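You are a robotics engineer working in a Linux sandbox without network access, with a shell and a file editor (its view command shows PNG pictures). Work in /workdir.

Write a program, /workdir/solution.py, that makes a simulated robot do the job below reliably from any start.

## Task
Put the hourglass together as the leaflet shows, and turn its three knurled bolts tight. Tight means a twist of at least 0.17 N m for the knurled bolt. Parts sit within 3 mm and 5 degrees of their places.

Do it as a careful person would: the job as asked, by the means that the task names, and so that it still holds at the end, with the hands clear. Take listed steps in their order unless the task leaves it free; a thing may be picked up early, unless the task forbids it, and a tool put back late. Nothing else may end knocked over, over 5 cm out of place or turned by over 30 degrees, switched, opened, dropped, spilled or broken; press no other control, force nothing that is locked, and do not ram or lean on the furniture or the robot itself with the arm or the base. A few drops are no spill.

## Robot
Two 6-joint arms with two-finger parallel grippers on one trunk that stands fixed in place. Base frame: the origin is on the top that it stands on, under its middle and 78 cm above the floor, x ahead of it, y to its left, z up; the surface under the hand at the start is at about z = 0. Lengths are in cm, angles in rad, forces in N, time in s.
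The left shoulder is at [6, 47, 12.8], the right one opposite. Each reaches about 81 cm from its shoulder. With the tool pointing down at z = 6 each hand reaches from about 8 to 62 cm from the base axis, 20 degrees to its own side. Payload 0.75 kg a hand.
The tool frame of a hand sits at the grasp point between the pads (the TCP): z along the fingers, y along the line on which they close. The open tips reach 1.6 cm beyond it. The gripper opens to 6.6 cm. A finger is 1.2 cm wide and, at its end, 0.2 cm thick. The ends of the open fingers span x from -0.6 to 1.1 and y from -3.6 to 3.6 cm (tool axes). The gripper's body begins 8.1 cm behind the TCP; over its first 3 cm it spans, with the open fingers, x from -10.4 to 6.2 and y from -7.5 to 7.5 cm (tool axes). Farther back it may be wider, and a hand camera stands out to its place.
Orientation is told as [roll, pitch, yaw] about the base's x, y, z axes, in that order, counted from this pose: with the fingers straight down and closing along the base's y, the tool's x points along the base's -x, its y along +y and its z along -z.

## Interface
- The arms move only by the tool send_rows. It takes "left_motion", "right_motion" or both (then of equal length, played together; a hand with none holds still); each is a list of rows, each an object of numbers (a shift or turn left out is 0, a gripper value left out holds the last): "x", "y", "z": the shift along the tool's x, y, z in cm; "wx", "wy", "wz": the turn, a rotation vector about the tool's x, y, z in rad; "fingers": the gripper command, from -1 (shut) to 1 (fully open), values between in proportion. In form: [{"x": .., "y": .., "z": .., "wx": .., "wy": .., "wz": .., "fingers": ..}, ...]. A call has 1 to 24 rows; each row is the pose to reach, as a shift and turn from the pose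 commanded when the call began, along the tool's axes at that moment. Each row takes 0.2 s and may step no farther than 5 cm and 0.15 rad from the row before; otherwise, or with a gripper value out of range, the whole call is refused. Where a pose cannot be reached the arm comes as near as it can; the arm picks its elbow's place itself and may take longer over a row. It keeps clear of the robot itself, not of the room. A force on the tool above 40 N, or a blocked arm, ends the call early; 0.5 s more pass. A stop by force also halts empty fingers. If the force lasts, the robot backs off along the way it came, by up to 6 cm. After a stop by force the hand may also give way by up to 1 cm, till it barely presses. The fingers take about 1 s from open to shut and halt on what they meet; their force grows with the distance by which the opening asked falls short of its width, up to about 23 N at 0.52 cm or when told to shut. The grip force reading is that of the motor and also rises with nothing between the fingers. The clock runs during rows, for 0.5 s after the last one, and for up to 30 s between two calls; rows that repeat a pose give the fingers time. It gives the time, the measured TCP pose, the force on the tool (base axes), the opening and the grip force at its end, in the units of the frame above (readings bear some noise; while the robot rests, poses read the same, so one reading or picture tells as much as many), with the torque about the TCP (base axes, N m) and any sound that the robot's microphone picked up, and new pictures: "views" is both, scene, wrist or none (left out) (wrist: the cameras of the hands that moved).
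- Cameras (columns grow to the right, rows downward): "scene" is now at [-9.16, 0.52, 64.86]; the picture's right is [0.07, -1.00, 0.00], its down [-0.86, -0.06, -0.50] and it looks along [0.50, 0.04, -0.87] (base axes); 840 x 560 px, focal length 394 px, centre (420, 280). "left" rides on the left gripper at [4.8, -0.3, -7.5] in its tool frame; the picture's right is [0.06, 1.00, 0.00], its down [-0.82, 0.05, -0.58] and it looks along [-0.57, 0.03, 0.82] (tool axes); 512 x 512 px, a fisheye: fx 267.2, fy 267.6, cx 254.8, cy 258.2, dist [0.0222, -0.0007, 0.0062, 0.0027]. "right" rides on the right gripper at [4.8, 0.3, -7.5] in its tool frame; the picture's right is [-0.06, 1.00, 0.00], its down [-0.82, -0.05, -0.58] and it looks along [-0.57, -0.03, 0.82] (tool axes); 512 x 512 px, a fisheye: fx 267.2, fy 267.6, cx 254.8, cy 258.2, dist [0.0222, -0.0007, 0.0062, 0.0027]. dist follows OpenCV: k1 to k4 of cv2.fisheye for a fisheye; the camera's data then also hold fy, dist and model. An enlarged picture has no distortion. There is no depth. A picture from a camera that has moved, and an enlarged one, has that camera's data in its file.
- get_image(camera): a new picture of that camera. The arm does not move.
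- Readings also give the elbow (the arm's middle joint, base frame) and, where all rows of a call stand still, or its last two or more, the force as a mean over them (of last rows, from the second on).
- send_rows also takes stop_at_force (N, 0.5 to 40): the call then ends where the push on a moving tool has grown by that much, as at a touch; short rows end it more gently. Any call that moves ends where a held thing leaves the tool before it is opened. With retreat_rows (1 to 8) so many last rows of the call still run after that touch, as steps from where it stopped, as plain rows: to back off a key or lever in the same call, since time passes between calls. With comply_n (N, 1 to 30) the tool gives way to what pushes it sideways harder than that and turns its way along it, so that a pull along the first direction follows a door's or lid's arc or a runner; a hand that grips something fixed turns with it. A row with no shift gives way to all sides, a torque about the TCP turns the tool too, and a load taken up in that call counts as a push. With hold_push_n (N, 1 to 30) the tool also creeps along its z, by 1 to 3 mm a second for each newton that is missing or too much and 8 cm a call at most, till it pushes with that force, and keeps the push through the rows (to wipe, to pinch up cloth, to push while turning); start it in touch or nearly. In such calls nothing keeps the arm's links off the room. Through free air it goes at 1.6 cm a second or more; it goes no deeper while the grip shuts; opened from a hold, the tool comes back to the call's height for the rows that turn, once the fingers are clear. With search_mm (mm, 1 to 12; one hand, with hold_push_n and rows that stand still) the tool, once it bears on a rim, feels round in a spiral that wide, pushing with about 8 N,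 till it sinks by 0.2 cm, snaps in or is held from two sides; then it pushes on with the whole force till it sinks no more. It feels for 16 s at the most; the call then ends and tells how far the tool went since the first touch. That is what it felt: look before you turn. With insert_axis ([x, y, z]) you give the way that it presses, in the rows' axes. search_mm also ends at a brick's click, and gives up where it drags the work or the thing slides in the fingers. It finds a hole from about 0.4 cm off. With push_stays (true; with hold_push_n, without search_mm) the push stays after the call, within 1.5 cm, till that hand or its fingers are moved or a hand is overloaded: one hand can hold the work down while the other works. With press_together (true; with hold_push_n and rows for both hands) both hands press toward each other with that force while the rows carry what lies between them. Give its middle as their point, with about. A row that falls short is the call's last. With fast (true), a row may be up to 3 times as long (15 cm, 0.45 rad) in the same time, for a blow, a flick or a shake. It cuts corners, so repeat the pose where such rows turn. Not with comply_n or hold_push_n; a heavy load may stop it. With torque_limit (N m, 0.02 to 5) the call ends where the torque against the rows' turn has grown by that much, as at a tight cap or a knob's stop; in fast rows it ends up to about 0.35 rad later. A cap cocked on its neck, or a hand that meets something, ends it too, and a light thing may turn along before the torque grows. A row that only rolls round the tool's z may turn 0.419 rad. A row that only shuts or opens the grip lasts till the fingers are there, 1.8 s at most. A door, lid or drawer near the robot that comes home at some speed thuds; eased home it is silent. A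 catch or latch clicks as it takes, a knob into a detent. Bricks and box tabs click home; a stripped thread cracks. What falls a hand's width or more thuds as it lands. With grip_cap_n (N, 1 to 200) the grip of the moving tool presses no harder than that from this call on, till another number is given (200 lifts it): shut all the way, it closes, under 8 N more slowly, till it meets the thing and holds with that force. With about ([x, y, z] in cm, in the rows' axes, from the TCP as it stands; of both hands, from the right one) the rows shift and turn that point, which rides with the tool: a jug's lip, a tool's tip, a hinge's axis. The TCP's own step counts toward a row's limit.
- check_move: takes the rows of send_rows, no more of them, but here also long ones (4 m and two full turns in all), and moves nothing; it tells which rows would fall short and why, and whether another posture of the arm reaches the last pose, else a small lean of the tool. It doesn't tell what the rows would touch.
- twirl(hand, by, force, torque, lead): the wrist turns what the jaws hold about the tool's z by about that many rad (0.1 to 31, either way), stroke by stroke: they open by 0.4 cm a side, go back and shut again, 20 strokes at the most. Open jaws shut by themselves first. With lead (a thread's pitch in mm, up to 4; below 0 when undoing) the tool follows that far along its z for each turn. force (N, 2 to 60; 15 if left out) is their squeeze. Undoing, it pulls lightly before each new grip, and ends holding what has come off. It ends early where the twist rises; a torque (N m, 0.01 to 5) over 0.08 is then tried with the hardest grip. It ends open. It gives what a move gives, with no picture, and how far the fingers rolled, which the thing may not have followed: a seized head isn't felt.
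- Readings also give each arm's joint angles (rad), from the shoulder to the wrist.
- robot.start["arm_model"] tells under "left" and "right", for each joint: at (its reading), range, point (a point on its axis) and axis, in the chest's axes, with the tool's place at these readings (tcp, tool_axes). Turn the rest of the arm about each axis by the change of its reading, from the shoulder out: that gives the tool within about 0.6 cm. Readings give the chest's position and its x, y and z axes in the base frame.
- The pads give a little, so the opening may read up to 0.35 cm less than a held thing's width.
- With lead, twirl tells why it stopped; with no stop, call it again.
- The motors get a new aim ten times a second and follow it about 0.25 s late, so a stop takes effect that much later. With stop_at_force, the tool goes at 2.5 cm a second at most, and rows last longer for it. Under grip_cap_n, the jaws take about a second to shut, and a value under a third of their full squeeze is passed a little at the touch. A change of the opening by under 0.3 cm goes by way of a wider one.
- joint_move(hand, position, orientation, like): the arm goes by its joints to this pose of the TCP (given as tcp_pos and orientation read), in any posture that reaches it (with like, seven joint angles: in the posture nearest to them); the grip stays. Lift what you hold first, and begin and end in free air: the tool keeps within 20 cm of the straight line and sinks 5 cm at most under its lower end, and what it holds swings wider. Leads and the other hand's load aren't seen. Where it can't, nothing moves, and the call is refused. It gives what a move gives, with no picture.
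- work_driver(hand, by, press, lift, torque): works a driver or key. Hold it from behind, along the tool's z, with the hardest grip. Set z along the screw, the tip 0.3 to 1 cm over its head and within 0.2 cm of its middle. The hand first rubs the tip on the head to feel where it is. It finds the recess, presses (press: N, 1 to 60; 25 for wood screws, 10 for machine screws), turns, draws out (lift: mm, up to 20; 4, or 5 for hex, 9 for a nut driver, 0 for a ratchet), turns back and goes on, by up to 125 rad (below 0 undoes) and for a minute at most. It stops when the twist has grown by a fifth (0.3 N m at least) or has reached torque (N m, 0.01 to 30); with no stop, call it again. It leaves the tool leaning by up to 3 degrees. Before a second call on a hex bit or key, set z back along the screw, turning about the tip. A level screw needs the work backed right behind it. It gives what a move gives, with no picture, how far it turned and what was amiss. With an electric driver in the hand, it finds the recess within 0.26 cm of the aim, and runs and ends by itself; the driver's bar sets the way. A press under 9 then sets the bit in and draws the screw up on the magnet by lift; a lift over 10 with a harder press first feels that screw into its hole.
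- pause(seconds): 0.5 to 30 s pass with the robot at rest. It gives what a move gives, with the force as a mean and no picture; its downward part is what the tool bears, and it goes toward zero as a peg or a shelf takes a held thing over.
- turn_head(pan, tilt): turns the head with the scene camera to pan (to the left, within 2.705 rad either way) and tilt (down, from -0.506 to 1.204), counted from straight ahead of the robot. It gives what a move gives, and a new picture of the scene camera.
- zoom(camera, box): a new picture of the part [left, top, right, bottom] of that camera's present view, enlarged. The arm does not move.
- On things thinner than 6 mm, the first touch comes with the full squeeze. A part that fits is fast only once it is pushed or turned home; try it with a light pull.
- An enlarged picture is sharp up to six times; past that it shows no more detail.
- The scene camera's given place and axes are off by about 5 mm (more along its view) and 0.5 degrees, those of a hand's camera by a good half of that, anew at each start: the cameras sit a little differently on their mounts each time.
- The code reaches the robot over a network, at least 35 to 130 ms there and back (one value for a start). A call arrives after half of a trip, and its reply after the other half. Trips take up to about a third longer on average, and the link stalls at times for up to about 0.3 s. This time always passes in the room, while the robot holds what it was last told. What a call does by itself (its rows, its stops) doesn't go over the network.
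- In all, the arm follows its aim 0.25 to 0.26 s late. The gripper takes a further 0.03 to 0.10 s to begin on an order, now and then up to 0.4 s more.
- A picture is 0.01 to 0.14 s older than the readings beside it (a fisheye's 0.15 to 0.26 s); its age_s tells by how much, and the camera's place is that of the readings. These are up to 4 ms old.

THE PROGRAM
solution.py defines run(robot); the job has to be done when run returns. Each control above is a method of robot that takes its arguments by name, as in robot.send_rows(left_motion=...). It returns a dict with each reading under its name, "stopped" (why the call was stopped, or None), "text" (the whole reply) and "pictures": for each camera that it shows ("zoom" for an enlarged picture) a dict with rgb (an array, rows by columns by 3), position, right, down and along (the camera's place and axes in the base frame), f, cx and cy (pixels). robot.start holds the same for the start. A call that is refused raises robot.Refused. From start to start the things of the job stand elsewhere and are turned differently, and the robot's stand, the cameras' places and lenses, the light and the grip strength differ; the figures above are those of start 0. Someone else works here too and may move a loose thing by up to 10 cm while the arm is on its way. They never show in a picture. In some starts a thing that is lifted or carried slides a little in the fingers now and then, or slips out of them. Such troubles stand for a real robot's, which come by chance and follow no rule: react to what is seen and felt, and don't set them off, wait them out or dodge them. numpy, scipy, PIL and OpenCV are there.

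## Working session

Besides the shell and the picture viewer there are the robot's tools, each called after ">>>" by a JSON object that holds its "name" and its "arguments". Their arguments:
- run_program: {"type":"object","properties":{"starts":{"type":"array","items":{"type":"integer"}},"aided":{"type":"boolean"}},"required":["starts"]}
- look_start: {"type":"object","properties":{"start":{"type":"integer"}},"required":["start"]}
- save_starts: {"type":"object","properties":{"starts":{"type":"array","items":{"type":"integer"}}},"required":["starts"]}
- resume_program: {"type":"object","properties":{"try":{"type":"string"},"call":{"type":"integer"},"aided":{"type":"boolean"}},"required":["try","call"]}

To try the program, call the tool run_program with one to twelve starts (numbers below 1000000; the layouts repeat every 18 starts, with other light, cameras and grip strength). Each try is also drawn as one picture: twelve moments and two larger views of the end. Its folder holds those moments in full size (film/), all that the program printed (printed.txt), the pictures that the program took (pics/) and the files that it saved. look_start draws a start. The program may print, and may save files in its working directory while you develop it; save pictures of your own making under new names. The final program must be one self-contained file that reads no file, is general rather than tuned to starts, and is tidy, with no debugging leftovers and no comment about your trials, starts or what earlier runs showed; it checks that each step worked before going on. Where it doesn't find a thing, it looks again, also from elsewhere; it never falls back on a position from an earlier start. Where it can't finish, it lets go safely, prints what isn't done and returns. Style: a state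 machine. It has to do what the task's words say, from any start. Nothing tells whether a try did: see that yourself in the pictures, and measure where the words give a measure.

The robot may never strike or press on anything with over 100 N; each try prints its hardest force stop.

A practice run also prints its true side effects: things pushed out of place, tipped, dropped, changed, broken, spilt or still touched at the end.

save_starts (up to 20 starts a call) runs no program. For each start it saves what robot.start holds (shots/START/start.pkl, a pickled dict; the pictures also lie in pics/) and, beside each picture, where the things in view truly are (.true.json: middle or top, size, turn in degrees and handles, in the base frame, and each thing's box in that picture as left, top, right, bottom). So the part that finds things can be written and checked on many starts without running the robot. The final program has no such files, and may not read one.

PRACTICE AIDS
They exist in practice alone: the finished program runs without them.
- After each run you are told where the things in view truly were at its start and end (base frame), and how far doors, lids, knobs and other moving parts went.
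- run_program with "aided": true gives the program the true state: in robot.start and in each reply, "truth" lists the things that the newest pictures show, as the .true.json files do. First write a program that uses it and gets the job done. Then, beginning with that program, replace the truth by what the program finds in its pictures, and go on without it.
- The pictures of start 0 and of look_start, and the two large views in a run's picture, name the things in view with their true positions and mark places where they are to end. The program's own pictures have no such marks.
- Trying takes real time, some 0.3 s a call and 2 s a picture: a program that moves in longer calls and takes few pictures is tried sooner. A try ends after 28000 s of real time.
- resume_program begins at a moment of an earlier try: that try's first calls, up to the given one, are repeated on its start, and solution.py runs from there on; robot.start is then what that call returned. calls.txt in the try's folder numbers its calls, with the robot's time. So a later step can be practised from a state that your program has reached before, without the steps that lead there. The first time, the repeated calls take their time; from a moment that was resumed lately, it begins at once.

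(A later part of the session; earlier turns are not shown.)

```bash
cd /workdir; cat src/a_head.py src/c_kinds.py src/d_belief.py src/e_arm.py
```

```text
"""Assembles the hourglass: cork ring, sand glass, cork ring, three pillars, top plate, three bolts.

Parts are found in the scene camera and located by fitting their outlines to the pictures of the
scene camera and the hand cameras. A state machine runs through the leaflet's steps; each step is
checked before the next one begins. Lengths are in cm, angles in rad.
"""
import copy
import itertools
import math
from collections import namedtuple

import cv2
import numpy as np
from scipy.spatial.transform import Rotation

UP = np.array([0.0, 0.0, 1.0])


# ---------------------------------------------------------------------------- rigid motions

def rot_x(a):
    c, s = math.cos(a), math.sin(a)
    return np.array([[1, 0, 0], [0, c, -s], [0, s, c]])


def rot_y(a):
    c, s = math.cos(a), math.sin(a)
    return np.array([[c, 0, s], [0, 1, 0], [-s, 0, c]])


def rot_z(a):
    c, s = math.cos(a), math.sin(a)
    return np.array([[c, -s, 0], [s, c, 0], [0, 0, 1]])


def rot_vec(w):
    return cv2.Rodrigues(np.array(w, float))[0]


def vec_of(R):
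    return Rotation.from_matrix(R[:3, :3]).as_rotvec()


def pose(p=(0, 0, 0), R=None):
    T = np.eye(4)
    T[:3, 3] = p
    if R is not None:
        T[:3, :3] = R
    return T


def inverse(T):
    return pose(-T[:3, :3].T @ T[:3, 3], T[:3, :3].T)


def apply(T, P):
    return np.asarray(P, float) @ T[:3, :3].T + T[:3, 3]


def shifted(T, d):
    return pose(T[:3, 3] + d, T[:3, :3])


def twist(x):
    """The small motion with shift x[:3] and rotation vector x[3:]."""
    return pose(x[:3], rot_vec(x[3:6]))


def untwist(T):
    return np.r_[T[:3, 3], vec_of(T)]


def norm(v):
    return float(np.linalg.norm(v))


def unit(v):
    return v / np.maximum(np.linalg.norm(v, axis=-1, keepdims=True), 1e-12)


def wrap(a, period=2 * math.pi):
    return (a + period / 2) % period - period / 2


def turn_onto(a, b):
    """The shortest rotation that takes direction a to direction b."""
    axis = np.cross(a, b)
    return rot_vec(unit(axis) * math.atan2(norm(axis), a @ b))


def lean(T):
    return math.acos(np.clip(T[2, 2], -1, 1))


def heading(T):
    return math.atan2(T[1, 0], T[0, 0])

def ramp(value, zero, one):
    return np.clip((value - zero) / (one - zero), 0, 1)


def circle(radius, height, count):
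    return [(radius * math.cos(a), radius * math.sin(a), height)
            for a in np.linspace(0, 2 * math.pi, count, False)]


class Trouble(Exception):
    """Something did not go as expected; the state machine decides what to do about it."""


# ---------------------------------------------------------------------------- the kinds of parts

# Where the fingertips hold a part (a point in its frame), its width there, how far the fingers open
# for it, the tool's pitches to choose from, and how high it must rise to come off its stand.
Grip = namedtuple("Grip", "point width opening pitches rise")


class Kind:
    """What is known of a kind of part. Its frame has the origin under its middle and z along its axis.

    hull lists cylinders (x, y, radius, bottom, top) that enclose it; inside and outside are points
    that show, and do not show, its material; level is the height at which it is laid out.
    """

    def __init__(self, name, shape, material, hull, inside, outside, level=0.0, grip=None, turned=True):
        self.name, self.shape, self.material, self.hull = name, shape, material, np.array(hull, float)
        self.stencil, self.inside = np.vstack([inside, outside]), len(inside)
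        self.level, self.grip, self.turned, self.middle = level, grip, turned, UP * shape.height / 2
        self.screen = shape.wall if isinstance(shape, Vessel) else shape
        balls = []
        for x, y, radius, bottom, top in hull:
            size = min(radius, (top - bottom) / 2, 1.3)
            for z in np.linspace(bottom + size, top - size, 1 + math.ceil((top - bottom - 2 * size) / 1.3)):
                balls += [(x + a, y + b, z, size) for a, b, _ in circle(radius - size, 0, 8 if radius > size else 1)]
        self.balls = np.array(balls)


def plate_outline():
    end = [(SEAT_RADIUS + 1.53 * math.cos(a), 1.53 * math.sin(a), 0) for a in np.radians(range(-90, 91, 30))]
    return threefold([(2.0, -1.5, 0)] + end + [(2.0, 1.5, 0)])[:, :2]


BASE = Kind(
    "base",
    Drilled(Lathe([(0, 0), (6.4, 0), (6.4, 2.19), (6.1, 2.5), (2.128, 2.5), (2.128, 1.8), (0, 1.8)],
                  creases=(2,), holes=(4,), skip=(1,), spacing=0.3), 0.58),
    marble, [(0, 0, 6.4, 0, 2.5)], circle(3.3, 2.5, 4) + circle(5.6, 2.5, 8), circle(8.2, 1.2, 12), turned=False)
RING = Kind(
    "cork ring",
    Lathe([(1.23, 0), (1.98, 0), (2.1, 0.12), (2.1, 1.58), (1.98, 1.7), (1.23, 1.7), (1.23, 0)]),
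    cork, [(0, 0, 2.1, 0, 1.7)], circle(1.66, 1.7, 8), circle(3.3, 0.85, 8),
    grip=Grip((0, 0, 0.9), 4.2, 5.8, (0.1, 0.2, 0.3), 1.5))
GLASS = Kind(
    "sand glass",
    Vessel(Lathe(mirrored([(0, 0), (1.05, 0), (1.19, 0.14), (1.19, 1.1), (1.62, 1.1), (2.35, 1.75), (2.5, 2.55),
                           (2.28, 3.4), (1.55, 4.45), (0.35, 5.6)], 11.2)),
           Lathe([(0, 0.1), (1.07, 0.1), (1.07, 1.2), (1.55, 1.2), (2.24, 1.8), (2.38, 2.46), (0, 3.75)])),
    sand, [(0, 0, 1.2, 0, 11.2), (0, 0, 2.5, 1.3, 9.9)], circle(1.4, 2.6, 6), circle(3.7, 2.4, 8),
    grip=Grip((0, 0, 10.25), 2.38, 4.2, (0.1, 0.2, 0.3), 2.2))
PILLAR = Kind(
    "pillar",
    Lathe(mirrored([(0.32, 0), (0.41, 0), (0.538, 0.14), (0.538, 0.7), (0.888, 0.7), (0.888, 1.92), (0.735, 2.21),
                    (0.888, 2.5)], 13.1) + [(0.32, 0)], holes=(15,), skip=(0,)),
    walnut, [(0, 0, 0.9, 0, 13.1)], [(0, 0, z) for z in np.linspace(1, 12.3, 8)],
    [(x, 0, z) for x in (-1.9, 1.9) for z in (2, 5, 8, 11)], level=1.6,
    grip=Grip((0, 0, 9.8), 1.78, 3.4, (0.35, 0.5), 3.6))
PLATE = Kind(
    "top plate",
    Drilled(Prism(plate_outline(), 1.2), 0.625),
    walnut, [(0, 0, 2.5, 0, 1.2)] + [(x, y, 1.6, 0, 1.2) for x, y, _ in SEATS],
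    threefold([(1.5, 0, 1.2), (3.2, 0, 1.2), (5.0, 0.95, 1.2), (5.0, -0.95, 1.2)]),
    threefold([(-4.2, 0, 0.6), (4.4, 3.2, 0.6), (4.4, -3.2, 0.6), (7.5, 0, 0.6)]),
    grip=Grip((3.1, 0, 0.25), 3.0, 4.8, (0.1, 0.2, 0.3), 1.5), turned=False)
BOLT = Kind(
    "knurled bolt",
    Lathe([(0, 0), (0.245, 0), (0.245, 14.25), (1.13, 14.25), (1.235, 14.36), (1.235, 15.72), (1.1, 15.85),
           (0, 15.85)]),
    brass, [(0, 0, 0.3, 0, 14.3), (0, 0, 1.25, 14.25, 15.85)],
    circle(0.6, 15.3, 4) + [(0, 0, z) for z in (5, 7.5, 10, 12.5)], circle(2.5, 15, 6), level=0.6,
    grip=Grip((0, 0, 14.4), 2.47, 4.2, (0.65, 0.55, 0.4), 4.6))
HEAD_GRIP = UP * 16.2


# ---------------------------------------------------------------------------- the belief about the world

class Belief:
    """One joint Gaussian over the errors of the cameras, of the arms and of the parts' poses."""

    def __init__(self):
        self.slots, self.mean, self.cov = {}, np.zeros(0), np.zeros((0, 0))

    def renew(self, name, sigma, keep=0.0):
        """Forgets all but the share keep of what is known about a block, whose spread is sigma."""
        sigma = np.asarray(sigma, float)
        if name not in self.slots:
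            self.slots[name] = np.arange(len(self.mean), len(self.mean) + len(sigma))
            self.mean, self.cov = np.pad(self.mean, (0, len(sigma))), np.pad(self.cov, (0, len(sigma)))
        i = self.slots[name]
        self.mean[i] *= keep
        self.cov[i] *= keep
        self.cov[:, i] *= keep
        self.cov[i, i] += (1 - keep ** 2) * sigma ** 2

    def loosen(self, name, sigma):
        i = self.slots[name]
        self.cov[i, i] += np.asarray(sigma, float) ** 2

    def stir(self, motion):
        """Allows for an unknown amount of one motion, which several blocks make together."""
        way = np.zeros(len(self.mean))
        for name, share in motion.items():
            way[self.slots[name]] = share
        self.cov += np.outer(way, way)

    def get(self, name, x=None):
        return (self.mean if x is None else x)[self.slots[name]]

    def slopes(self, relation, blocks):
        """How a pose that depends on these blocks shifts and turns with the state."""
        back, slopes = inverse(relation(self.mean)), np.zeros((6, len(self.mean)))
        for i in np.concatenate([self.slots[name] for name in set(blocks)]):
            x = self.mean.copy()
            x[i] += 1e-5
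            D = back @ relation(x)
            slopes[:, i] = np.array([*D[:3, 3], D[2, 1], D[0, 2], D[1, 0]]) * 1e5
        return slopes

    def absorb(self, relation, slopes, sight):
        """Takes in the pose that a sight has found for this relation."""
        gain, x = self.cov @ slopes.T @ np.linalg.inv(sight.spread), self.mean
        found = sight.expected @ twist(sight.offset)
        for _ in range(3):
            x = self.mean + gain @ (untwist(inverse(relation(x)) @ found) + slopes @ (x - self.mean))
        cov = self.cov - gain @ (sight.spread - sight.settled) @ gain.T
        self.mean, self.cov = x, (cov + cov.T) / 2


class Part:
    """A rigid part that lies on the table, sits on another part or is held by an arm."""

    def __init__(self, belief, name, kind):
        self.belief, self.name, self.kind = belief, name, kind
        self.parent, self.anchor, self.offset = None, np.eye(4), np.eye(4)
        self.known, self.fallen, self.showing, self.freedom = False, False, 0.0, np.zeros(6)

    def put(self, T, sigma, freedom, parent=None, pivot=(0, 0, 0)):
        """Sets the pose in the world, how well it is known and how far a jolt may change it.

        Both are shifts and turns about the pivot, in the part's axes.
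        """
        self.parent, self.known, self.freedom = parent, True, np.array(freedom)
        self.anchor, self.offset = T @ pose(pivot), pose(-np.asarray(pivot, float))
        if parent is not None:
            self.anchor = inverse(parent.at()) @ self.anchor
        self.belief.renew(self.name, sigma)

    def at(self, x=None):
        T = self.anchor @ twist(self.belief.get(self.name, x)) @ self.offset
        return T if self.parent is None else self.parent.at(x) @ T

    def blocks(self):
        return [self.name] + (self.parent.blocks() if self.parent is not None else [])

    def middle(self):
        return apply(self.at(), self.kind.middle)

    def balls(self):
        return np.c_[apply(self.at(), self.kind.balls[:, :3]), self.kind.balls[:, 3]]

    def cylinders(self):
        """Rows of middle, axis, radius and half length."""
        T, hull = self.at(), self.kind.hull
        middles = apply(T, np.c_[hull[:, :2], hull[:, 3:].mean(1)])
        return np.c_[middles, np.tile(T[:3, 2], (len(hull), 1)), hull[:, 2], (hull[:, 4] - hull[:, 3]) / 2]


def table_tone(view):
    """The usual tone of the table between the arms."""
    grid = np.stack(np.meshgrid(np.arange(5, 50.0), np.arange(-20, 25.0), [0.0]), -1).reshape(-1, 1, 3)
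    U = view.project(apply(inverse(view.given), grid))
    tones = tone(sample(view.smooth, U)[view.shows(U)])
    return np.median(tones[tones[:, 0] > np.percentile(tones[:, 0], 80) - 0.5], 0)


class SceneCamera:
    def __init__(self, belief, picture):
        self.belief, self.name, self.whole = belief, "scene", View(picture)
        self.table_tone = table_tone(self.whole)
        belief.renew("scene", [0.5, 0.5, 0.8, 0.01, 0.01, 0.01])

    def at(self, x=None, q=None):
        return self.whole.given @ twist(self.belief.get("scene", x))

    def blocks(self):
        return ["scene"]


class HandCamera:
    def __init__(self, belief, arm, picture):
        self.belief, self.arm, self.whole, self.name = belief, arm, View(picture), arm.side
        self.table_tone = table_tone(self.whole)
        self.mount = inverse(arm.forward(arm.q)) @ self.whole.given
        belief.renew(arm.side + " camera", [0.3, 0.3, 0.45, 0.006, 0.006, 0.006])

    def at(self, x=None, q=None):
        return self.arm.at(x, q) @ self.mount @ twist(self.belief.get(self.name + " camera", x))

    def blocks(self):
        return self.arm.blocks() + [self.name + " camera"]


# ---------------------------------------------------------------------------- the arms

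TOOL_DOWN = np.diag([-1.0, 1.0, -1.0])
TOOL_AHEAD = np.array([[0, 0, 1.0], [0, 1, 0], [-1, 0, 0]])
UPPER_ARM, FOREARM, HAND_LENGTH = np.array([6.0, 0, 30.0]), 30.0, 20.0
JOINTS = [0, 1, 3, 4, 5, 6]
PLAY = np.array([1.2, 1.2, 1.5, 2.5, 2.5, 2.5]) * 1e-3


def tool_axes(azimuth, pitch):
    """The fingers point down, raised by pitch toward the azimuth, and close along a level line."""
    return rot_z(azimuth) @ rot_y(-pitch) @ TOOL_DOWN


class Linkage:
    """The kinematics of one arm: as its motors read it, and corrected by the belief."""

    def __init__(self, belief, side, start):
        self.belief, self.side, self.sign = belief, side, 1 if side == "right" else -1
        model = start["arm_model"][side]
        self.shoulder = np.round(np.add(model["point"][1], start["chest position"]), 1)
        self.low, self.high = np.array(model["range"])[JOINTS].T
        self.q = np.array(start[side + "_joint angles"])[JOINTS]
        self.read(start)
        belief.renew(side + " zero", [0.025, 0.01, 0.012, 0.05, 0.04, 0.04])
        belief.renew(side + " flex", [0.005, 0.005, 0.02, 0.025])
        belief.renew(side + " play", PLAY)

    def read(self, reply):
        R = Rotation.from_euler("xyz", reply[self.side + "_orientation"]).as_matrix() @ TOOL_DOWN
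        rough = np.array(reply[self.side + "_joint angles"])[JOINTS]
        q = self.solve(pose(reply[self.side + "_tcp_pos"], R), rough)
        self.q = q if q is not None and np.abs(q - rough).max() < 0.02 else rough
        self.gap = reply[self.side + "_finger_gap"]
        self.squeeze = reply[self.side + "_grasp_force"]
        self.force, self.torque = np.array(reply[self.side + "_ft_force"]), np.array(reply[self.side + "_ft_torque"])

    def links(self, q):
        """Elbow, wrist and tool pose for these joint angles."""
        A = rot_z(self.sign * q[0]) @ rot_y(q[1])
        B = A @ rot_y(q[2] - math.pi / 2)
        C = B @ rot_x(self.sign * q[3]) @ rot_y(q[4]) @ rot_x(self.sign * q[5])
        elbow = self.shoulder + A @ UPPER_ARM
        wrist = elbow + FOREARM * B[:, 0]
        return elbow, wrist, pose(wrist + HAND_LENGTH * C[:, 0], C @ TOOL_AHEAD)

    def forward(self, q):
        return self.links(q)[2]

    def solve(self, T, like=None):
        """Joint angles for a tool pose, elbow up; the wrist is flipped only if like has it so."""
        w = T[:3, 3] - HAND_LENGTH * T[:3, 2] - self.shoulder
        azimuth, out, upper = math.atan2(w[1], w[0]), math.hypot(w[0], w[1]), norm(UPPER_ARM)
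        c = (upper ** 2 + w @ w - FOREARM ** 2) / (2 * upper * norm(w))
        if abs(c) > 1:
            return None
        raised = math.atan2(w[2], out) + math.acos(c)
        slope = math.atan2(w[2] - upper * math.sin(raised), out - upper * math.cos(raised))
        shoulder = math.pi / 2 - raised - math.atan2(UPPER_ARM[0], UPPER_ARM[2])
        M = (rot_z(azimuth) @ rot_y(-slope)).T @ T[:3, :3] @ TOOL_AHEAD.T
        s = -1 if like is not None and like[4] < 0 else 1
        return np.array([self.sign * azimuth, shoulder, math.pi / 2 - shoulder - slope,
                         self.sign * math.atan2(s * M[1, 0], -s * M[2, 0]),
                         s * math.acos(np.clip(M[0, 0], -1, 1)),
                         self.sign * math.atan2(s * M[0, 1], s * M[0, 2])])

    def error(self, q, x=None):
        """How far the joints truly stand from these readings: zero offsets, sag and play."""
        elbow, wrist, T = self.links(q)
        load = T[:3, 3] - 11 * T[:3, 2]
        across, along = rot_z(self.sign * q[0])[:, 1], (wrist - elbow) / FOREARM
        bend = rot_vec(along * self.sign * q[3]) @ across
        arms = [(across, load - self.shoulder), (across, load - elbow),
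                (self.sign * along, load - wrist), (bend, load - wrist)]
        levers = np.array([a[1] * r[0] - a[0] * r[1] for a, r in arms]) / FOREARM
        error = self.belief.get(self.side + " zero", x) + self.belief.get(self.side + " play", x)
        error[1:5] += levers * self.belief.get(self.side + " flex", x)
        return error

    def at(self, x=None, q=None):
        """The tool's true pose, now or at the readings q."""
        q = self.q if q is None else q
        return self.forward(q + self.error(q, x))

    def blocks(self):
        return [self.side + name for name in (" zero", " flex", " play")]

    def joints_for(self, T):
        """The readings at which the tool truly stands at T, or None if that is beyond the arm."""
        q = self.solve(T)
        return None if q is None else q - self.error(q - self.error(q))

    def leeway(self, q):
        """The least angle that any joint has left before a stop or a stretched-out posture."""
        if q is None:
            return -1.0
        return min((q - self.low).min(), (self.high - q).min(), q[4] - 0.15, q[2] - 0.3)


# The hand's shape in the tool's frame. A finger's sections give z, its x from and to, and its inner
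# and outer y, counted from half the gap. Balls give x, y, z and radius.
TIP = np.array([0.37, 0, 1.5])
FINGER = np.array([(1.5, -0.15, 0.9, -0.1, 0.15), (0.4, -0.7, 1.1, 0, 0.5), (-0.9, -1.2, 1.4, 0.12, 1.1),
                   (-2.3, -1.7, 1.7, 0.27, 1.8), (-3.8, -2.25, 2.05, 0.42, 2.45), (-5.3, -2.8, 3.0, 0.58, 2.7),
                   (-7.2, -2.2, 2.4, 0.7, 2.7)])
FINGER_BALLS = np.array([(x, (inner + outer) / 2, z, r) for z, left, right, inner, outer in FINGER
                         for r in [(outer - inner) / 2] for x in np.linspace(left + r, right - r, 3)])
BODY_BALLS = np.array([(0, y, -9.2, 2.3) for y in (-5.6, -2.8, 0, 2.8, 5.6)] + [
    (5.1, 0, -8.4, 1.3), (0, 0, -12, 3.7), (-4.8, 0, -12, 2.4), (-8.4, 0, -11.8, 3.6), (0, 0, -17, 4), (0, 0, -21, 4.2)])


def finger_corners(gap, side, first, last, margin):
    return np.array([(x, side * (gap / 2 + y), z + margin) for z, left, right, inner, outer in FINGER[first:last]
                     for x in (left - margin, right + margin) for y in (inner - margin, outer + margin)])


class Arm(Linkage):
    """An arm that is moved by rows, with the sag and the friction of its joints allowed for."""

    def __init__(self, link, belief, side, start):
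        super().__init__(belief, side, start)
        self.link, self.load, self.camera, self.calibrated = link, None, None, False
        self.aim, self.trim, self.lead, self.adrift = self.q, np.zeros(6), np.zeros(6), True
        self.home = self.solve(pose((28, -36 * self.sign, 27), tool_axes(0.46 * self.sign, 0.2)))

    def update(self, reply):
        before = self.q
        self.read(reply)
        moved = np.abs(self.q - before).max()
        if moved > 3e-4:
            self.belief.renew(self.side + " play", PLAY, 0.9 * math.exp(-moved / 0.3))

    def balls(self, q=None, gap=None):
        """Balls that enclose the fingers, the hand and the forearm."""
        q = self.q if q is None else q
        elbow, wrist, T = self.links(q + self.error(q))
        finger = FINGER_BALLS + (0, (self.gap if gap is None else gap) / 2, 0, 0)
        hand = np.vstack([finger, finger * (1, -1, 1, 1), BODY_BALLS])
        forearm = np.c_[np.linspace(wrist, elbow, 7)[1:], np.full(6, 4.2)]
        return np.vstack([np.c_[apply(T, hand[:, :3]), hand[:, 3]], forearm])

    def holds(self):
        return self.load is not None and abs(self.gap - self.load.kind.grip.width) < 0.7

    def aim_for(self, q):
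        """The command that leaves the joints at q: ahead of them by their sag and their lead on friction."""
        reach = norm((self.links(q)[1] - self.shoulder)[:2]) / FOREARM
        sag = np.array([0, 4.4 - 18.4 * reach, -7.4, 1.5, -1.8, 0])
        drag = np.array([2.4, 5.2 + 9.5 * reach, 5.9, 1.4, 2.9, 1.9])
        return q + self.trim + 1e-3 * (sag + drag * self.lead)

    def jump(self, q):
        """Goes by the robot's own joint move, after which the commanded pose is known."""
        self.trim, self.lead = np.zeros((2, 6))
        aim = self.aim_for(q)
        T = self.forward(aim)
        angles = Rotation.from_matrix(T[:3, :3] @ TOOL_DOWN.T).as_euler("xyz")
        reply = self.link.call("joint_move", hand=self.side, position=T[:3, 3].tolist(),
                               orientation=angles.tolist(), like=np.insert(q, 2, 0).tolist())
        self.aim, self.adrift = aim, False
        self.check(reply)

    def check(self, reply):
        if reply["stopped"] or "out of reach" in reply["text"]:
            self.aim, self.adrift = self.q, True
            raise Trouble(f"the {self.side} arm stopped short: {reply['stopped'] or 'out of reach'}")
        if self.load is not None and not self.holds():
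            raise Trouble(f"the {self.load.kind.name} has left the fingers")

    def send(self, aims, gap=None):
        """Commands these joint angles, one a row, and the fingers' gap."""
        steps = [self.aim]
        for aim in aims:
            step = untwist(inverse(self.forward(steps[-1])) @ self.forward(aim))
            count = max(1, math.ceil(max(norm(step[:3]) / 4.5, norm(step[3:]) / 0.135)))
            steps += list(np.linspace(steps[-1], aim, count + 1)[1:])
        fingers = {} if gap is None else {"fingers": float(np.clip(gap / 3.3 - 1, -1, 1))}
        for first in range(1, len(steps), 24):
            back, batch = inverse(self.forward(self.aim)), steps[first:first + 24]
            rows = [dict(zip(("x", "y", "z", "wx", "wy", "wz"), untwist(back @ self.forward(aim)).tolist()), **fingers)
                    for aim in batch]
            reply = self.link.call("send_rows", **{self.side + "_motion": rows})
            self.aim = batch[-1]
            self.check(reply)

    def follow(self, path, gap=None, free=True):
        """Moves through these joint readings. In free air, what is missing at the end trims the next move.

        The shoulder's command ends well within its band of friction, so that the arm does not creep.
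        """
        anchor, aims = self.q, []
        for q in path:
            moving = np.abs(q - anchor) > 7e-4
            self.lead, anchor = np.where(moving, np.sign(q - anchor), self.lead), np.where(moving, q, anchor)
            aims.append(self.aim_for(q))
        self.lead[1] *= 0.5
        self.send([(self.aim + aims[0]) / 2] + aims + [aims[-1]] * 2 + [self.aim_for(path[-1])], gap)
        if free:
            self.trim = self.trim + 0.4 * np.clip(path[-1] - self.q, -0.015, 0.015)

    def swing(self, goal, gap=None):
        """Turns all joints evenly to the readings goal, high above the table."""
        self.follow(list(np.linspace(self.q, goal, 2 + int(norm(goal - self.q) / 0.11))[1:]), gap, free=False)

    def inch(self, T, point):
        """A small step that takes a point of the tool, and its heading, toward T by shoulder and wrist alone.

        The robot ignores steps under a millimetre, so the shoulder's command swings within its friction.
        """
        now, used = self.at(), np.eye(6)[[1, 3, 4, 5]]

        def change(A):
            return np.r_[apply(A, point) - apply(now, point), 5 * vec_of(A[:3, :3] @ now[:3, :3].T)[2]]

        slopes = np.array([change(self.at(q=self.q + 1e-4 * joint)) * 1e4 for joint in used])
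        step = np.linalg.solve(slopes @ slopes.T + np.eye(4), slopes @ (change(T) * (0.75, 0.75, 1, 0.75))) @ used
        way = np.sign(step) * (np.abs(step) > (0, 1.5e-3, 0, 6e-4, 6e-4, 1.5e-3))
        self.trim = self.trim + self.aim - self.aim_for(self.q)
        backlash = np.array([0, 0.7, 0, 0.7, 0.3, 0.7])
        self.lead = np.where((way != 0) & (way * self.lead < backlash), backlash * way, self.lead)
        aim = self.aim_for(self.q + np.abs(way) * np.clip(step, -0.03, 0.03))
        swung = aim - used[0] * math.copysign(0.006, self.lead[1])
        self.send([(self.aim + swung) / 2, swung, aim, aim])

    def line(self, goal, vias=(), point=TIP, pace=2.5):
        """Readings that take a point of the tool straight to the readings goal; None if out of reach."""
        start, end = self.at(), self.at(q=goal)
        corners = np.array([apply(start, point), *vias, apply(end, point)])
        marks = np.r_[0, np.cumsum(np.linalg.norm(np.diff(corners, axis=0), axis=1) + 1e-6)]
        count = math.ceil(1.25 * max(marks[-1] / pace, norm(goal - self.q) * 20 / pace))
        speeds = np.minimum(np.minimum(np.arange(1, count + 1), np.arange(count, 0, -1)), 3)
        path, least = [], min(0.02, self.leeway(self.q) - 0.01, self.leeway(goal))
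        for t in np.cumsum(speeds)[:-1] / speeds.sum():
            R = self.at(q=self.q + t * (goal - self.q))[:3, :3]
            q = self.joints_for(pose([np.interp(t * marks[-1], marks, c) for c in corners.T] - R @ point, R))
            if self.leeway(q) < least or np.abs(q - (path[-1] if path else self.q)).max() > 0.5:
                return None
            path.append(q)
        return path + [goal]

    def glide(self, T, point=TIP, pace=1.2, free=True):
        """Takes the tool to the true pose T, and this point of it in a straight line."""
        goal = self.joints_for(T)
        path = self.line(goal, point=point, pace=pace) if self.leeway(goal) > 0.01 else None
        if path is None:
            raise Trouble(f"the {self.side} arm cannot reach")
        self.follow(path, free=free)

    def settle(self, T, point=TIP, within=0.1, pace=1.2):
        """Takes the tool to T and corrects until a point of it stands there; its height may be off by more."""
        for _ in range(6):
            off = norm((apply(self.at(), point) - apply(T, point)) * (1, 1, 0.5))
            if off > 0.45 or norm(vec_of(inverse(T) @ self.at())) > 0.03:
                self.glide(T, point, pace)
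            elif off > within:
                self.inch(T, point)

    def bear_down(self):
        """Lets the arm's weight lean on its joints' friction, so that a screw can draw the hand down freely."""
        self.trim, self.lead = np.zeros(6), np.array([0, 0.6, 0.6, 0, 0, 0])
        self.send([self.aim_for(self.q)] * 2)

    def fingers(self, gap):
        self.send([self.aim] * 3, gap)

    def roll(self, angle):
        """Turns the tool about its own axis, clockwise as seen from behind."""
        count = 1 + int(abs(angle) / 0.41)
        rows = [{"wz": float(angle * min((k + 1) / count, 1))} for k in range(count + 2)]
        reply = self.link.call("send_rows", **{self.side + "_motion": rows})
        self.aim = self.aim + np.eye(6)[5] * self.sign * angle
        self.lead[5] = np.sign(self.sign * angle)
        self.check(reply)

    def wring(self, angle, point):
        """Turns the tool a little about a line through this point, along its own axis."""
        aim = self.solve(self.forward(self.aim) @ pose(point, rot_z(angle)) @ pose(-point))
        self.send([aim] * 2)
```

```bash
cd /workdir; cat src/f_world.py; cat dev/hook.py dev/build.py
```

```text
# ---------------------------------------------------------------------------- seeing and finding

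class Link:
    """Passes calls to the robot and its readings to the arms."""

    def __init__(self, robot):
        self.robot, self.arms = robot, []

    def call(self, name, **arguments):
        try:
            reply = getattr(self.robot, name)(**arguments)
        except self.robot.Refused as refusal:
            raise Trouble(f"{name} was refused: {refusal}") from refusal
        if "left_tcp_pos" in reply:
            for arm in self.arms:
                arm.update(reply)
        return reply


# A picture with its camera and the readings of that camera's arm.
Shot = namedtuple("Shot", "view camera q")
SIGHT_ERROR = np.diag(np.array([0.012, 0.012, 0.02, 0.0012, 0.0012, 0.002]) ** 2)
LOOSE, SLIDING = (0.25, 0.25, 0.25, 0.05, 0.05, 0.03), (0.3, 0.3, 0, 0, 0, 0.05)


class World:
    """The arms, the cameras and the parts, with all that is believed about them."""

    def __init__(self, robot):
        self.link, self.belief, self.chance = Link(robot), Belief(), np.random.default_rng(0)
        self.arms = self.link.arms = [Arm(self.link, self.belief, side, robot.start) for side in ("left", "right")]
        for arm in self.arms:
            arm.camera = HandCamera(self.belief, arm, robot.start["pictures"][arm.side])
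        counts = [(BASE, 1), (PLATE, 1), (PILLAR, 3), (BOLT, 3), (GLASS, 1), (RING, 2)]
        self.parts = [Part(self.belief, f"{kind.name} {i + 1}", kind) for kind, count in counts for i in range(count)]
        self.base, self.scene, self.pan, self.clutter = self.parts[0], None, None, []

    def other(self, arm):
        return self.arms[arm is self.arms[0]]

    def turn_head(self, pan, tilt):
        if pan != self.pan:
            picture = self.link.call("turn_head", pan=pan, tilt=tilt)["pictures"]["scene"]
            self.scene, self.pan = SceneCamera(self.belief, picture), pan

    def shoot(self, camera, balls=None):
        """A new picture with the robot blanked out, enlarged on these balls if any are given."""
        back, whole, reach = inverse(camera.at()), camera.whole, 200.0
        if balls is None:
            picture = self.link.call("get_image", camera=camera.name)["pictures"][camera.name]
        else:
            C = apply(back, balls[:, :3])
            U, distance = whole.project(C), np.linalg.norm(C, axis=1)
            pad = (whole.focal[0] * (balls[:, 3] + 0.7) / distance)[:, None]
            low, high, reach = (U - pad).min(0), (U + pad).max(0), distance.max() + 6
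            half = whole.size * np.clip(((high - low) / whole.size).max(), 1 / 6, 0.6) / 2
            centre = np.clip((low + high) / 2, half, whole.size - half)
            box = [int(c) for c in (*(centre - half), *(centre + half))]
            picture = self.link.call("zoom", camera=camera.name, box=box)["pictures"]["zoom"]
        view = View(picture, camera.table_tone)
        for arm in self.arms:
            tool, own = back @ arm.at(), camera is arm.camera
            for side, (first, last) in itertools.product((-1, 1), ((0, 3), (2, 5), (4, 7))):
                if norm(tool[:3, 3]) < reach:
                    view.blank(apply(tool, finger_corners(arm.gap, side, first, last, 0.12 if own else 0.2)))
            for *middle, radius in [] if own else arm.balls()[2 * len(FINGER_BALLS):]:
                middle = apply(back, middle)
                if radius < norm(middle) < reach:
                    view.blank(middle + np.array(circle(1.1 * radius, 0, 12)) @ turn_onto(UP, middle).T)
        return Shot(view, camera, None if camera is self.scene else camera.arm.q)

    def sight(self, shot, part):
        """A part in a picture, fitted from where it is believed to be; None if too little of it would show."""
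        def relation(x):
            return inverse(shot.camera.at(x, shot.q)) @ part.at(x) @ pose(part.kind.middle)

        slopes = self.belief.slopes(relation, shot.camera.blocks() + part.blocks())
        back = inverse(shot.camera.at(q=shot.q))
        blockers = [(p.kind.screen, back @ p.at()) for p in self.parts
                    if p.known and p is not part and norm(p.middle() - part.middle()) < 22]
        sight = Sight(shot.view, part.kind, relation(None), slopes @ self.belief.cov @ slopes.T + SIGHT_ERROR, blockers)
        return None if sight.trace.count < 20 else (sight.solve(self.chance), relation, slopes)

    def study(self, shot, part, least=0.45):
        """Takes in what a picture shows of a part. True if it is there, False if not, None if it is hidden.

        A part that fits poorly may have been jolted, so it is looked for once more in a wider range.
        """
        found = self.sight(shot, part)
        if found is None:
            return None
        if found[0].merit() < 0.7:
            firm = self.belief.cov.copy()
            self.belief.loosen(part.name, part.freedom)
            wider = self.sight(shot, part)
            if wider[0].merit() > max(found[0].merit() + 0.15, 0.55):
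                found = wider
            else:
                self.belief.cov = firm
        sight, relation, slopes = found
        if sight.support < least or sight.surprise > 6 or sight.trace.count < 15:
            return False
        self.belief.absorb(relation, slopes, sight)
        return True

    def look(self, camera, parts, balls=None):
        shot = self.shoot(camera, balls)
        return [self.study(shot, part) for part in parts]

    def confirm(self, part, shots):
        """In how many of the nearest pictures a part shows, and in how many it is missing."""
        nearest = sorted(shots, key=lambda shot: norm(shot.camera.at(q=shot.q)[:3, 3] - part.middle()))
        before, verdicts = (self.belief.mean.copy(), self.belief.cov.copy()), []
        for shot in nearest:
            if len(verdicts) - verdicts.count(None) < 5:
                verdicts.append(self.study(shot, part))
        if verdicts.count(True) < verdicts.count(False):
            self.belief.mean, self.belief.cov = before
        return verdicts.count(True), verdicts.count(False)

    def showing(self, shot, part, hidden):
        """How much of a part's material shows where it is believed to be; hidden if the robot covers it."""
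        T = inverse(shot.camera.at(q=shot.q)) @ part.at()
        U = shot.view.project(apply(T, part.kind.stencil[:part.kind.inside]))[None]
        if not shot.view.shows(U).all():
            return hidden
        return float(part.kind.material(shot.view.tones(sample(shot.view.smooth, U))).mean())

    def sway(self, frame, amount):
        """Allows for a push on the frame's top, which shifts and twists the plate and leans the pillars."""
        for shift, turn in (((amount, 0, 0), 0), ((0, amount, 0), 0), ((0, 0, 0), amount / SEAT_RADIUS)):
            motion = {}
            for part in frame:
                T = part.at()
                moved = shift + turn * np.cross(UP, T[:3, 3] - self.base.at()[:3, 3])
                parts = (moved, turn * UP) if part.kind is PLATE else (0 * UP, np.cross(UP, moved) / 12.4)
                motion[part.name] = (np.array(parts) @ T[:3, :3]).ravel()
            self.belief.stir(motion)

    def rate(self, kind, origins, R, shots):
        """How well the pictures agree with a part at each origin, turned by R."""
        total, weight = np.zeros(len(origins)), np.full(len(origins), 0.3)
        for shot, mask in shots:
            T, axes = shot.camera.at(q=shot.q), R.T[None]
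            if kind.turned:
                side = unit(np.cross(R[:, 2], T[:3, 3] - origins - R @ kind.middle))
                axes = np.stack([side, np.cross(R[:, 2], side), 0 * side + R[:, 2]], 1)
            U = shot.view.project(apply(inverse(T), origins[:, None] + kind.stencil @ axes))
            shown = shot.view.shows(U)
            found = sample(mask, U) * shown
            inside, outside = (found[:, part].sum(1) / np.maximum(shown[:, part].sum(1), 1)
                               for part in (slice(kind.inside), slice(kind.inside, None)))
            share = shown.mean(1) ** 3 * (2 if shot.camera is self.scene else 1)
            total, weight = total + share * (inside - outside), weight + share
        return total / weight

    def find(self, kind, shots, stances):
        """Likely poses for a part of this kind, the best first. Stances are its poses over the origin."""
        masked = [(shot, shot.view.mask(kind.material)) for shot in shots]
        grid = np.stack(np.meshgrid(np.arange(2, 58.0), np.arange(-36, 48.0), [0.0]), -1).reshape(-1, 3)
        fine = np.stack(np.meshgrid(*[np.linspace(-0.6, 0.6, 5)] * 2, [0.0]), -1).reshape(-1, 3)
        found = []
        for T in stances:
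            origins = grid + T[:3, 3]
            near = origins[self.rate(kind, origins, T[:3, :3], masked[:3]) > 0.05]
            if len(near):
                near = near[np.argsort(-self.rate(kind, near, T[:3, :3], masked))[:30]]
                near = (near[:, None] + fine).reshape(-1, 3)
                found += zip(self.rate(kind, near, T[:3, :3], masked), (pose(p, T[:3, :3]) for p in near))
        return [T for score, T in sorted(found, key=lambda f: -f[0]) if score > 0.25]

    def has_room(self, kind, T):
        """Whether a part at T would be clear of the fixtures and of the parts that are known."""
        taken = np.vstack([FIXTURES] + [p.cylinders() for p in self.parts if p.known])
        return gaps(np.c_[apply(T, kind.balls[:, :3]), kind.balls[:, 3]], taken).min() > -0.4

    def locate(self, parts, shots):
        """Finds parts of one kind as they are laid out, or else as they may have fallen."""
        if parts and not any(part.fallen for part in parts):
            kind = parts[0].kind
            found, tilt = self.find(kind, shots, stances(kind)), 0.02 if kind.level else 0.004
            for part in parts:
                T = next((T for T in found if self.has_room(kind, T)), None)
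                if T is not None:
                    part.put(T, [0.5, 0.5, 0.3 if kind is GLASS else 0.05, tilt, tilt, 0.01 if kind.turned else 0.1],
                             np.add(SLIDING, (0, 0, 0, tilt, tilt, 0)))
        parts = [part for part in parts if not part.known]
        found = self.find(parts[0].kind, shots, stances(parts[0].kind, fallen=True)) if parts else []
        for part in parts:
            part.fallen, tried = True, []
            for T in found:
                middle = apply(T, part.kind.middle)
                if len(tried) < 4 and all(norm(middle - other) > 2 for other in tried) and self.has_room(part.kind, T):
                    tried.append(middle)
                    part.put(T, [0.6, 0.6, 0.6, 0.12, 0.12, 0.12], LOOSE, pivot=part.kind.middle)
                    shown, missed = self.confirm(part, shots)
                    part.known = shown >= max(missed, 2)
                    if part.known:
                        break

    def find_base(self, shots):
        """Finds the base in the scene camera, turned so that its holes lie on the darkest spots of their circle."""
        base, before = self.base, heading(self.base.at()) if self.base.name in self.belief.slots else 0.0
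        for T in self.find(BASE, shots, stances(BASE))[:1]:
            base.put(T @ pose(R=rot_z(before)), [0.5, 0.5, 0.02, 0.002, 0.002, 0.1], SLIDING)
            close = self.shoot(self.scene, base.balls())
            self.study(close, base, least=0.3)
            T, turns = base.at(), np.linspace(-THIRD / 2, THIRD / 2, 120, False)
            spots = np.array([SEATS @ rot_z(a).T + 2.4 * UP for a in turns])
            U = close.view.project(apply(inverse(self.scene.at()) @ T, spots))
            brightness = tone(sample(cv2.GaussianBlur(close.view.smooth, (0, 0), 5), U))[..., 0].sum(1)
            base.put(T @ pose(R=rot_z(turns[brightness.argmin()])), [0.3, 0.3, 0.02, 0.002, 0.002, 0.03], SLIDING)
            if self.study(close, base):
                return True
        base.known = False
        return False

    def map_clutter(self, view):
        """Distances to whatever else stands on the table: low stands, and tall things at its edges."""
        grid = np.stack(np.meshgrid(np.arange(0, 80, 0.5), np.arange(-60, 60, 0.5), [0.0]), -1)[:, :, 0]
        U = view.project(apply(inverse(self.scene.at()), grid))
        tones, shown = view.tones(sample(view.smooth, U)), view.shows(U)
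        pale = shown & (tones[..., 2] < -0.14) & (tones[..., 1] < -0.05) & (tones[..., 0] > -0.6)
        green = shown & (marble(tones) > 0.5)
        apart = np.linalg.norm(grid - self.base.at()[:3, 3], axis=-1) > 9.5
        for part in self.parts:
            if part.known and part.kind is GLASS:
                pale &= np.linalg.norm(grid - part.at()[:3, 3], axis=-1) > 3
        self.clutter = []
        for cells, height, pad in ((pale & apart, 4.0, 0.0), (green & apart, 13.0, 1.5),
                                   (pale & (grid[..., 0] > 54) & (np.abs(grid[..., 1]) < 25), 27.0, 0.0)):
            cells = cv2.morphologyEx(cells.astype(np.uint8), cv2.MORPH_OPEN, np.ones((7, 7), np.uint8))
            self.clutter.append((np.minimum(cv2.distanceTransform(1 - cells, cv2.DIST_L2, 5) / 2 - pad, 50), height))

    def clutter_gap(self, balls):
        cells = np.clip((balls[:, :2] + (0, 60)) * 2, 0, (159, 239)).astype(int)
        return min([50.0] + [(np.hypot(np.maximum(distance[cells[:, 1], cells[:, 0]], 0),
                                       np.maximum(balls[:, 2] - height, 0)) - balls[:, 3]).min()
                             for distance, height in self.clutter])


# The camera post and the feet of the arms, as rows of middle, axis, radius and half length.
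FIXTURES = np.array([(0, 0, 1.5, 0, 0, 1, 5.5, 1.5), (0, 0, 35, 0, 0, 1, 3, 35)] + [
    (6, y, z, 0, 0, 1, radius, z) for y in (-47, 47) for radius, z in ((11, 1.5), (7.5, 9))], float)


def gaps(balls, cylinders):
    """The gap between each ball and each cylinder; below zero where they overlap."""
    d = balls[:, None, :3] - cylinders[:, :3]
    along = (d * cylinders[:, 3:6]).sum(-1)
    out = np.sqrt(np.maximum((d * d).sum(-1) - along ** 2, 0)) - cylinders[:, 6]
    along = np.abs(along) - cylinders[:, 7]
    return np.minimum(np.maximum(out, along), 0) + np.hypot(np.maximum(out, 0), np.maximum(along, 0)) - balls[:, 3:]


def ball_gap(a, b):
    return (np.linalg.norm(a[:, None, :3] - b[:, :3], axis=-1) - a[:, 3:] - b[:, 3]).min()


def stances(kind, fallen=False):
    """The poses over the origin in which a part is laid out, or may lie on the table, a stand or the base."""
    turns = [0] if kind is not PLATE else np.linspace(0, THIRD, 10, False)
    found = [pose(UP * level, rot_z(a)) for a in turns for level in [kind.level] + [0, 1.6, 2.5, 4] * fallen]
    if fallen and kind is not PLATE:
        radius, tilt = kind.hull[:, 2].max(), math.pi / 2 - 0.07 * (kind is BOLT)
        for a, level in itertools.product(np.linspace(0, 2 * math.pi, 32, False), (0, 1.6)):
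            R = rot_z(a) @ rot_y(tilt)
            found.append(pose(UP * (level + (0.75 if kind is BOLT else radius)) - R @ kind.middle, R))
    return found




# ======================= dev hooks (not part of the final program) =======================
import os, pickle, sys, time, traceback, types, json
np.set_printoptions(precision=3, suppress=True, linewidth=190)
DEV = types.SimpleNamespace(calls=0, clock=0, n=0, job=None, cpu=time.process_time(), reply=None, view=None, sights=[])
os.makedirs("ov", exist_ok=True); os.makedirs("ck", exist_ok=True)
LOG = open("log.txt", "w", buffering=1)
def log(*a): print(f"[{DEV.calls} {DEV.clock:.0f}s]", *a, file=LOG)
_print = print
def print(*a, **k):
    _print(*a, **k)
    if not k: _print(f"[{DEV.calls}] PRINT", *a, file=LOG)
_call = Link.call
def call(self, name, **kw):
    r = _call(self, name, **kw); DEV.calls += 1; DEV.clock = r.get("clock", DEV.clock); DEV.reply = r
    if "truth" in r: DEV.truth = r["truth"]
    if r.get("sound") or "thud" in r["text"] or "crack" in r["text"] or r.get("stopped") or "out of reach" in r["text"] or "search_mm" in kw or "hold_push_n" in kw or "torque_limit" in kw:
        log("  CALL", name, {k: v for k, v in kw.items() if "motion" not in k}, "->", r.get("stopped"), "|", " ".join(l for l in r["text"].split("\n") if not l.startswith(("left_", "right_", "chest", "head", "clock"))))
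    return r
Link.call = call
_follow = Arm.follow
def follow(self, path, *a, **k):
    q0 = self.q
    try: return _follow(self, path, *a, **k)
    finally:
        T = self.at()
        log(f"  move {self.side[0]} n={len(path)} tip", apply(T, TIP).round(2), "err", (apply(T, TIP) - apply(self.at(q=path[-1]), TIP)).round(2), "dq", ((self.q - path[-1]) * 1e3).round(0), "F", self.force, "gap", self.gap, self.squeeze)
Arm.follow = follow
_inch = Arm.inch
def inch(self, T, point, *a, **k):
    p0 = apply(self.at(), point); q0, a0 = self.q, self.aim
    try: return _inch(self, T, point, *a, **k)
    finally:
        p = apply(self.at(), point); j = DEV.job
        log(f"  inch {self.side[0]} want", (apply(T, point) - p0).round(2), "got", (p - p0).round(2), "daim", ((self.aim - a0) * 1e3).round(0), "dq", ((self.q - q0) * 1e3).round(0), "F", self.force[2], *(("off %.3f h %.2f" % (norm(j.miss()[:2, 3]), j.height()),) if self.load is not None and j else ()))
Arm.inch = inch
_fingers = Arm.fingers
def fingers(self, gap, **k):
    a = apply(self.at(), TIP); r = _fingers(self, gap, **k); log(f"  fingers {self.side[0]} {gap:.2f} -> {self.gap} f {self.squeeze} shift", (apply(self.at(), TIP) - a).round(2)); return r
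Arm.fingers = fingers
_solve = Sight.solve
def solve(self, chance):
    d = self.doubt(); s = _solve(self, chance); s.dbt = d; DEV.sights.append(s); return s
Sight.solve = solve
_study = World.study
_absorb = Belief.absorb
def absorb(self, relation, slopes, sight): DEV.taken = sight; return _absorb(self, relation, slopes, sight)
Belief.absorb = absorb
def study(self, shot, part, *a, **k):
    view, camera = shot.view, shot.camera
    DEV.sights = []; DEV.taken = None; r = _study(self, shot, part, *a, **k); s = DEV.taken or (DEV.sights[0] if DEV.sights else None)
    note = "" if len(DEV.sights) < 2 else ("JOLT from %.2f" if s is DEV.sights[1] else "(wide %.2f)") % DEV.sights[s is DEV.sights[0]].support
    if view is not DEV.view:
        DEV.view = view; DEV.im = (255 * (view.rgb / 255.) ** (1 / 1.4)).astype(np.uint8); DEV.im[view.clear == 0, 2] += 40; DEV.name = f"ov/{DEV.calls:04d}_{camera.name}.jpg"; DEV.name = DEV.name if not os.path.exists(DEV.name) else DEV.name[:-4] + f"_{len(os.listdir('ov'))}.jpg"
    if s is None: log(f"  see {camera.name[0]} {part.name}: hidden"); return r
    t = s.traced()
    if t.count:
        t.scan(4); tg, tr = t.match(np.zeros(t.count), 1.5); fin = 1.3 * max(1, .0012 * view.focal[0])
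        for u, x, y in zip(t.start, tg, tr):
            cv2.circle(DEV.im, tuple(int(c) for c in np.round(u * 16)), 12, (255, 0, 0) if not r else (0, 255, 0) if y > .4 and abs(x) < fin else (255, 0, 255), -1, cv2.LINE_AA, 4)
    cv2.imwrite(DEV.name, DEV.im[..., ::-1], [1, 90])
    log(f"  see {camera.name[0]} {part.name}: {r} n {t.count} sup {s.support:.2f} sur {s.surprise:.1f} dbt {s.dbt:.1f} off", s.offset[:3].round(2), s.offset[3:].round(3), note)
    return r
World.study = study
if hasattr(Job, "watch"):
    _watch = Job.watch
    def watch(self, *a, **k):
        r = _watch(self, *a, **k); m = self.miss(); R = self.goal()[:3, :3]
        log("  MISS", (R @ m[:3, 3]).round(3), "lean", (R @ m[:3, 2])[:2].round(3), "yaw %.3f" % wrap(heading(m), THIRD) if not self.part.kind.turned else "", r); return r
    Job.watch = watch
def truth_line(w):
    if not hasattr(DEV, "truth"): return
    w.link.call("get_image", camera="scene")
    out = []
    for t in DEV.truth if isinstance(DEV.truth, list) else DEV.truth.get("things", []):
        if "base" in t["name"] or ("bolt" in t["name"] and "block" not in t["name"]): out.append(f"{t['name'][-4:]} {t['centre']} {t['yaw']} t{t['tilt']}")
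    log("  TRUTH", "; ".join(out))
_roll = Arm.roll
def roll(self, angle):
    try: return _roll(self, angle)
    finally: log(f"  roll {angle:.2f} lag", ((self.aim - self.q) * 1e3).round(0), "T", self.torque, "F", self.force, "gap", self.gap, DEV.reply.get("sound", "") or "")
Arm.roll = roll
_wring = Arm.wring
def wring(self, angle, point):
    try: return _wring(self, angle, point)
    finally: log(f"  wring T {self.torque[2]:.2f} lag", ((self.aim - self.q) * 1e3).round(0), "F", self.force, "gap", self.gap)
Arm.wring = wring
_centre_on_head = Job.centre_on_head
def centre_on_head(self, point):
    _centre_on_head(self, point); log("  HEAD in tool", apply(inverse(self.arm.at()) @ self.part.at(), HEAD_GRIP).round(2), "z %.2f" % self.miss()[2, 3], "base", self.world.base.at()[:2, 3].round(2), "%.1f" % math.degrees(heading(self.world.base.at())))
Job.centre_on_head = centre_on_head
KINDS = {k.name: k for k in (BASE, RING, GLASS, PILLAR, PLATE, BOLT)}
class Pk(pickle.Pickler):
    def persistent_id(self, o):
        if isinstance(o, Kind): return ("kind", o.name)
        if o is DEV.robot: return ("robot", 0)
        if isinstance(o, (type, types.FunctionType)) and globals().get(o.__name__) is o and o.__module__ == Job.__module__: return ("global", o.__name__)
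class Un(pickle.Unpickler):
    def persistent_load(self, p): return KINDS[p[1]] if p[0] == "kind" else DEV.robot if p[0] == "robot" else globals()[p[1]]
import copyreg
def _mk(cls, d):
    o = cls.__new__(cls); o.__dict__.update(d); return o
def _view_state(self): return {k: v for k, v in self.__dict__.items() if k not in ("smooth",)}
def _view_set(self, d): self.__dict__.update(d); self.smooth = cv2.GaussianBlur(self.rgb.astype(np.float32), (0, 0), 0.8)
View.__getstate__, View.__setstate__ = _view_state, _view_set
def wrap_state(name):
    f = getattr(Job, name)
    def g(self):
        DEV.job = self
        if self.state == name and not getattr(DEV, "inside", 0):
            log(f"STATE {name} step {self.index} cpu {time.process_time() - DEV.cpu:.0f}", getattr(self.arm, "side", ""), getattr(self.part, "name", ""))
            if name in ("survey", "choose", "carry", "align", "release", "recover", "grip", "choose_bolt", "inspect"):
                with open(f"ck/{DEV.calls:04d}_{name}.pkl", "wb") as o: Pk(o).dump((self, DEV.calls))
        try: r = f(self)
        except Trouble as e: log("TROUBLE", e); raise
        if name == "tighten": log("  TWISTS", np.round(self.twists, 2), "drag %.3f" % np.median(self.drags), "turned %.1f" % self.turned[self.index])
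        if name in ("tighten", "reach_head") or (name == "spin" and r == "tighten"): truth_line(self.world)
        if name == "survey":
            for p in self.world.parts: log("  part", p.name, p.middle().round(1) if p.known else None)
        if name == "choose" and r == "approach":
            T = self.part.at() @ self.grasp; log("  grasp", self.arm.side, self.part.name, "tool z", T[:3, 2].round(2), "q", self.arm.joints_for(T).round(2))
        return r
    setattr(Job, name, g)
import re as _re, inspect as _ins
for _n in STATE_NAMES: 
    if hasattr(Job, _n): wrap_state(_n)
_run = run
def run(robot):
    DEV.robot = robot
    try:
        if RESUME:
            with open(RESUME, "rb") as f: job, DEV.calls = Un(f).load()
            for arm in job.world.arms: arm.read(robot.start)
            if "experiment" in globals(): experiment(job)
            else: job.run()
        else: _run(robot)
    except Exception:
        _print(traceback.format_exc()[-400:]); log(traceback.format_exc())
    _print("calls", DEV.calls, "clock", DEV.clock, "cpu %.0f" % (time.process_time() - DEV.cpu))
"""build.py final | dev [checkpoint [experiment.py]]"""
import glob,sys,re,os
src=''.join(open(f).read() for f in sorted(glob.glob('/workdir/src/*.py'))).rstrip()+'\n'
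if sys.argv[1]=='dev':
    job=open('/workdir/src/h_job.py').read()
    names=sorted(set(re.findall(r'"([a-z_]+)"',job))&set(re.findall(r'def (\w+)\(self\)',job)))
    ck=os.path.abspath(glob.glob(sys.argv[2])[0]) if len(sys.argv)>2 and sys.argv[2]!='-' else None
    src+=f'\nSTATE_NAMES = {names!r}\nRESUME = {ck!r}\n'+open('/workdir/dev/hook.py').read()
    if len(sys.argv)>3: src+=open(sys.argv[3]).read()
    print(ck)
compile(src,'solution.py','exec'); open('/workdir/solution.py','w').write(src)
```

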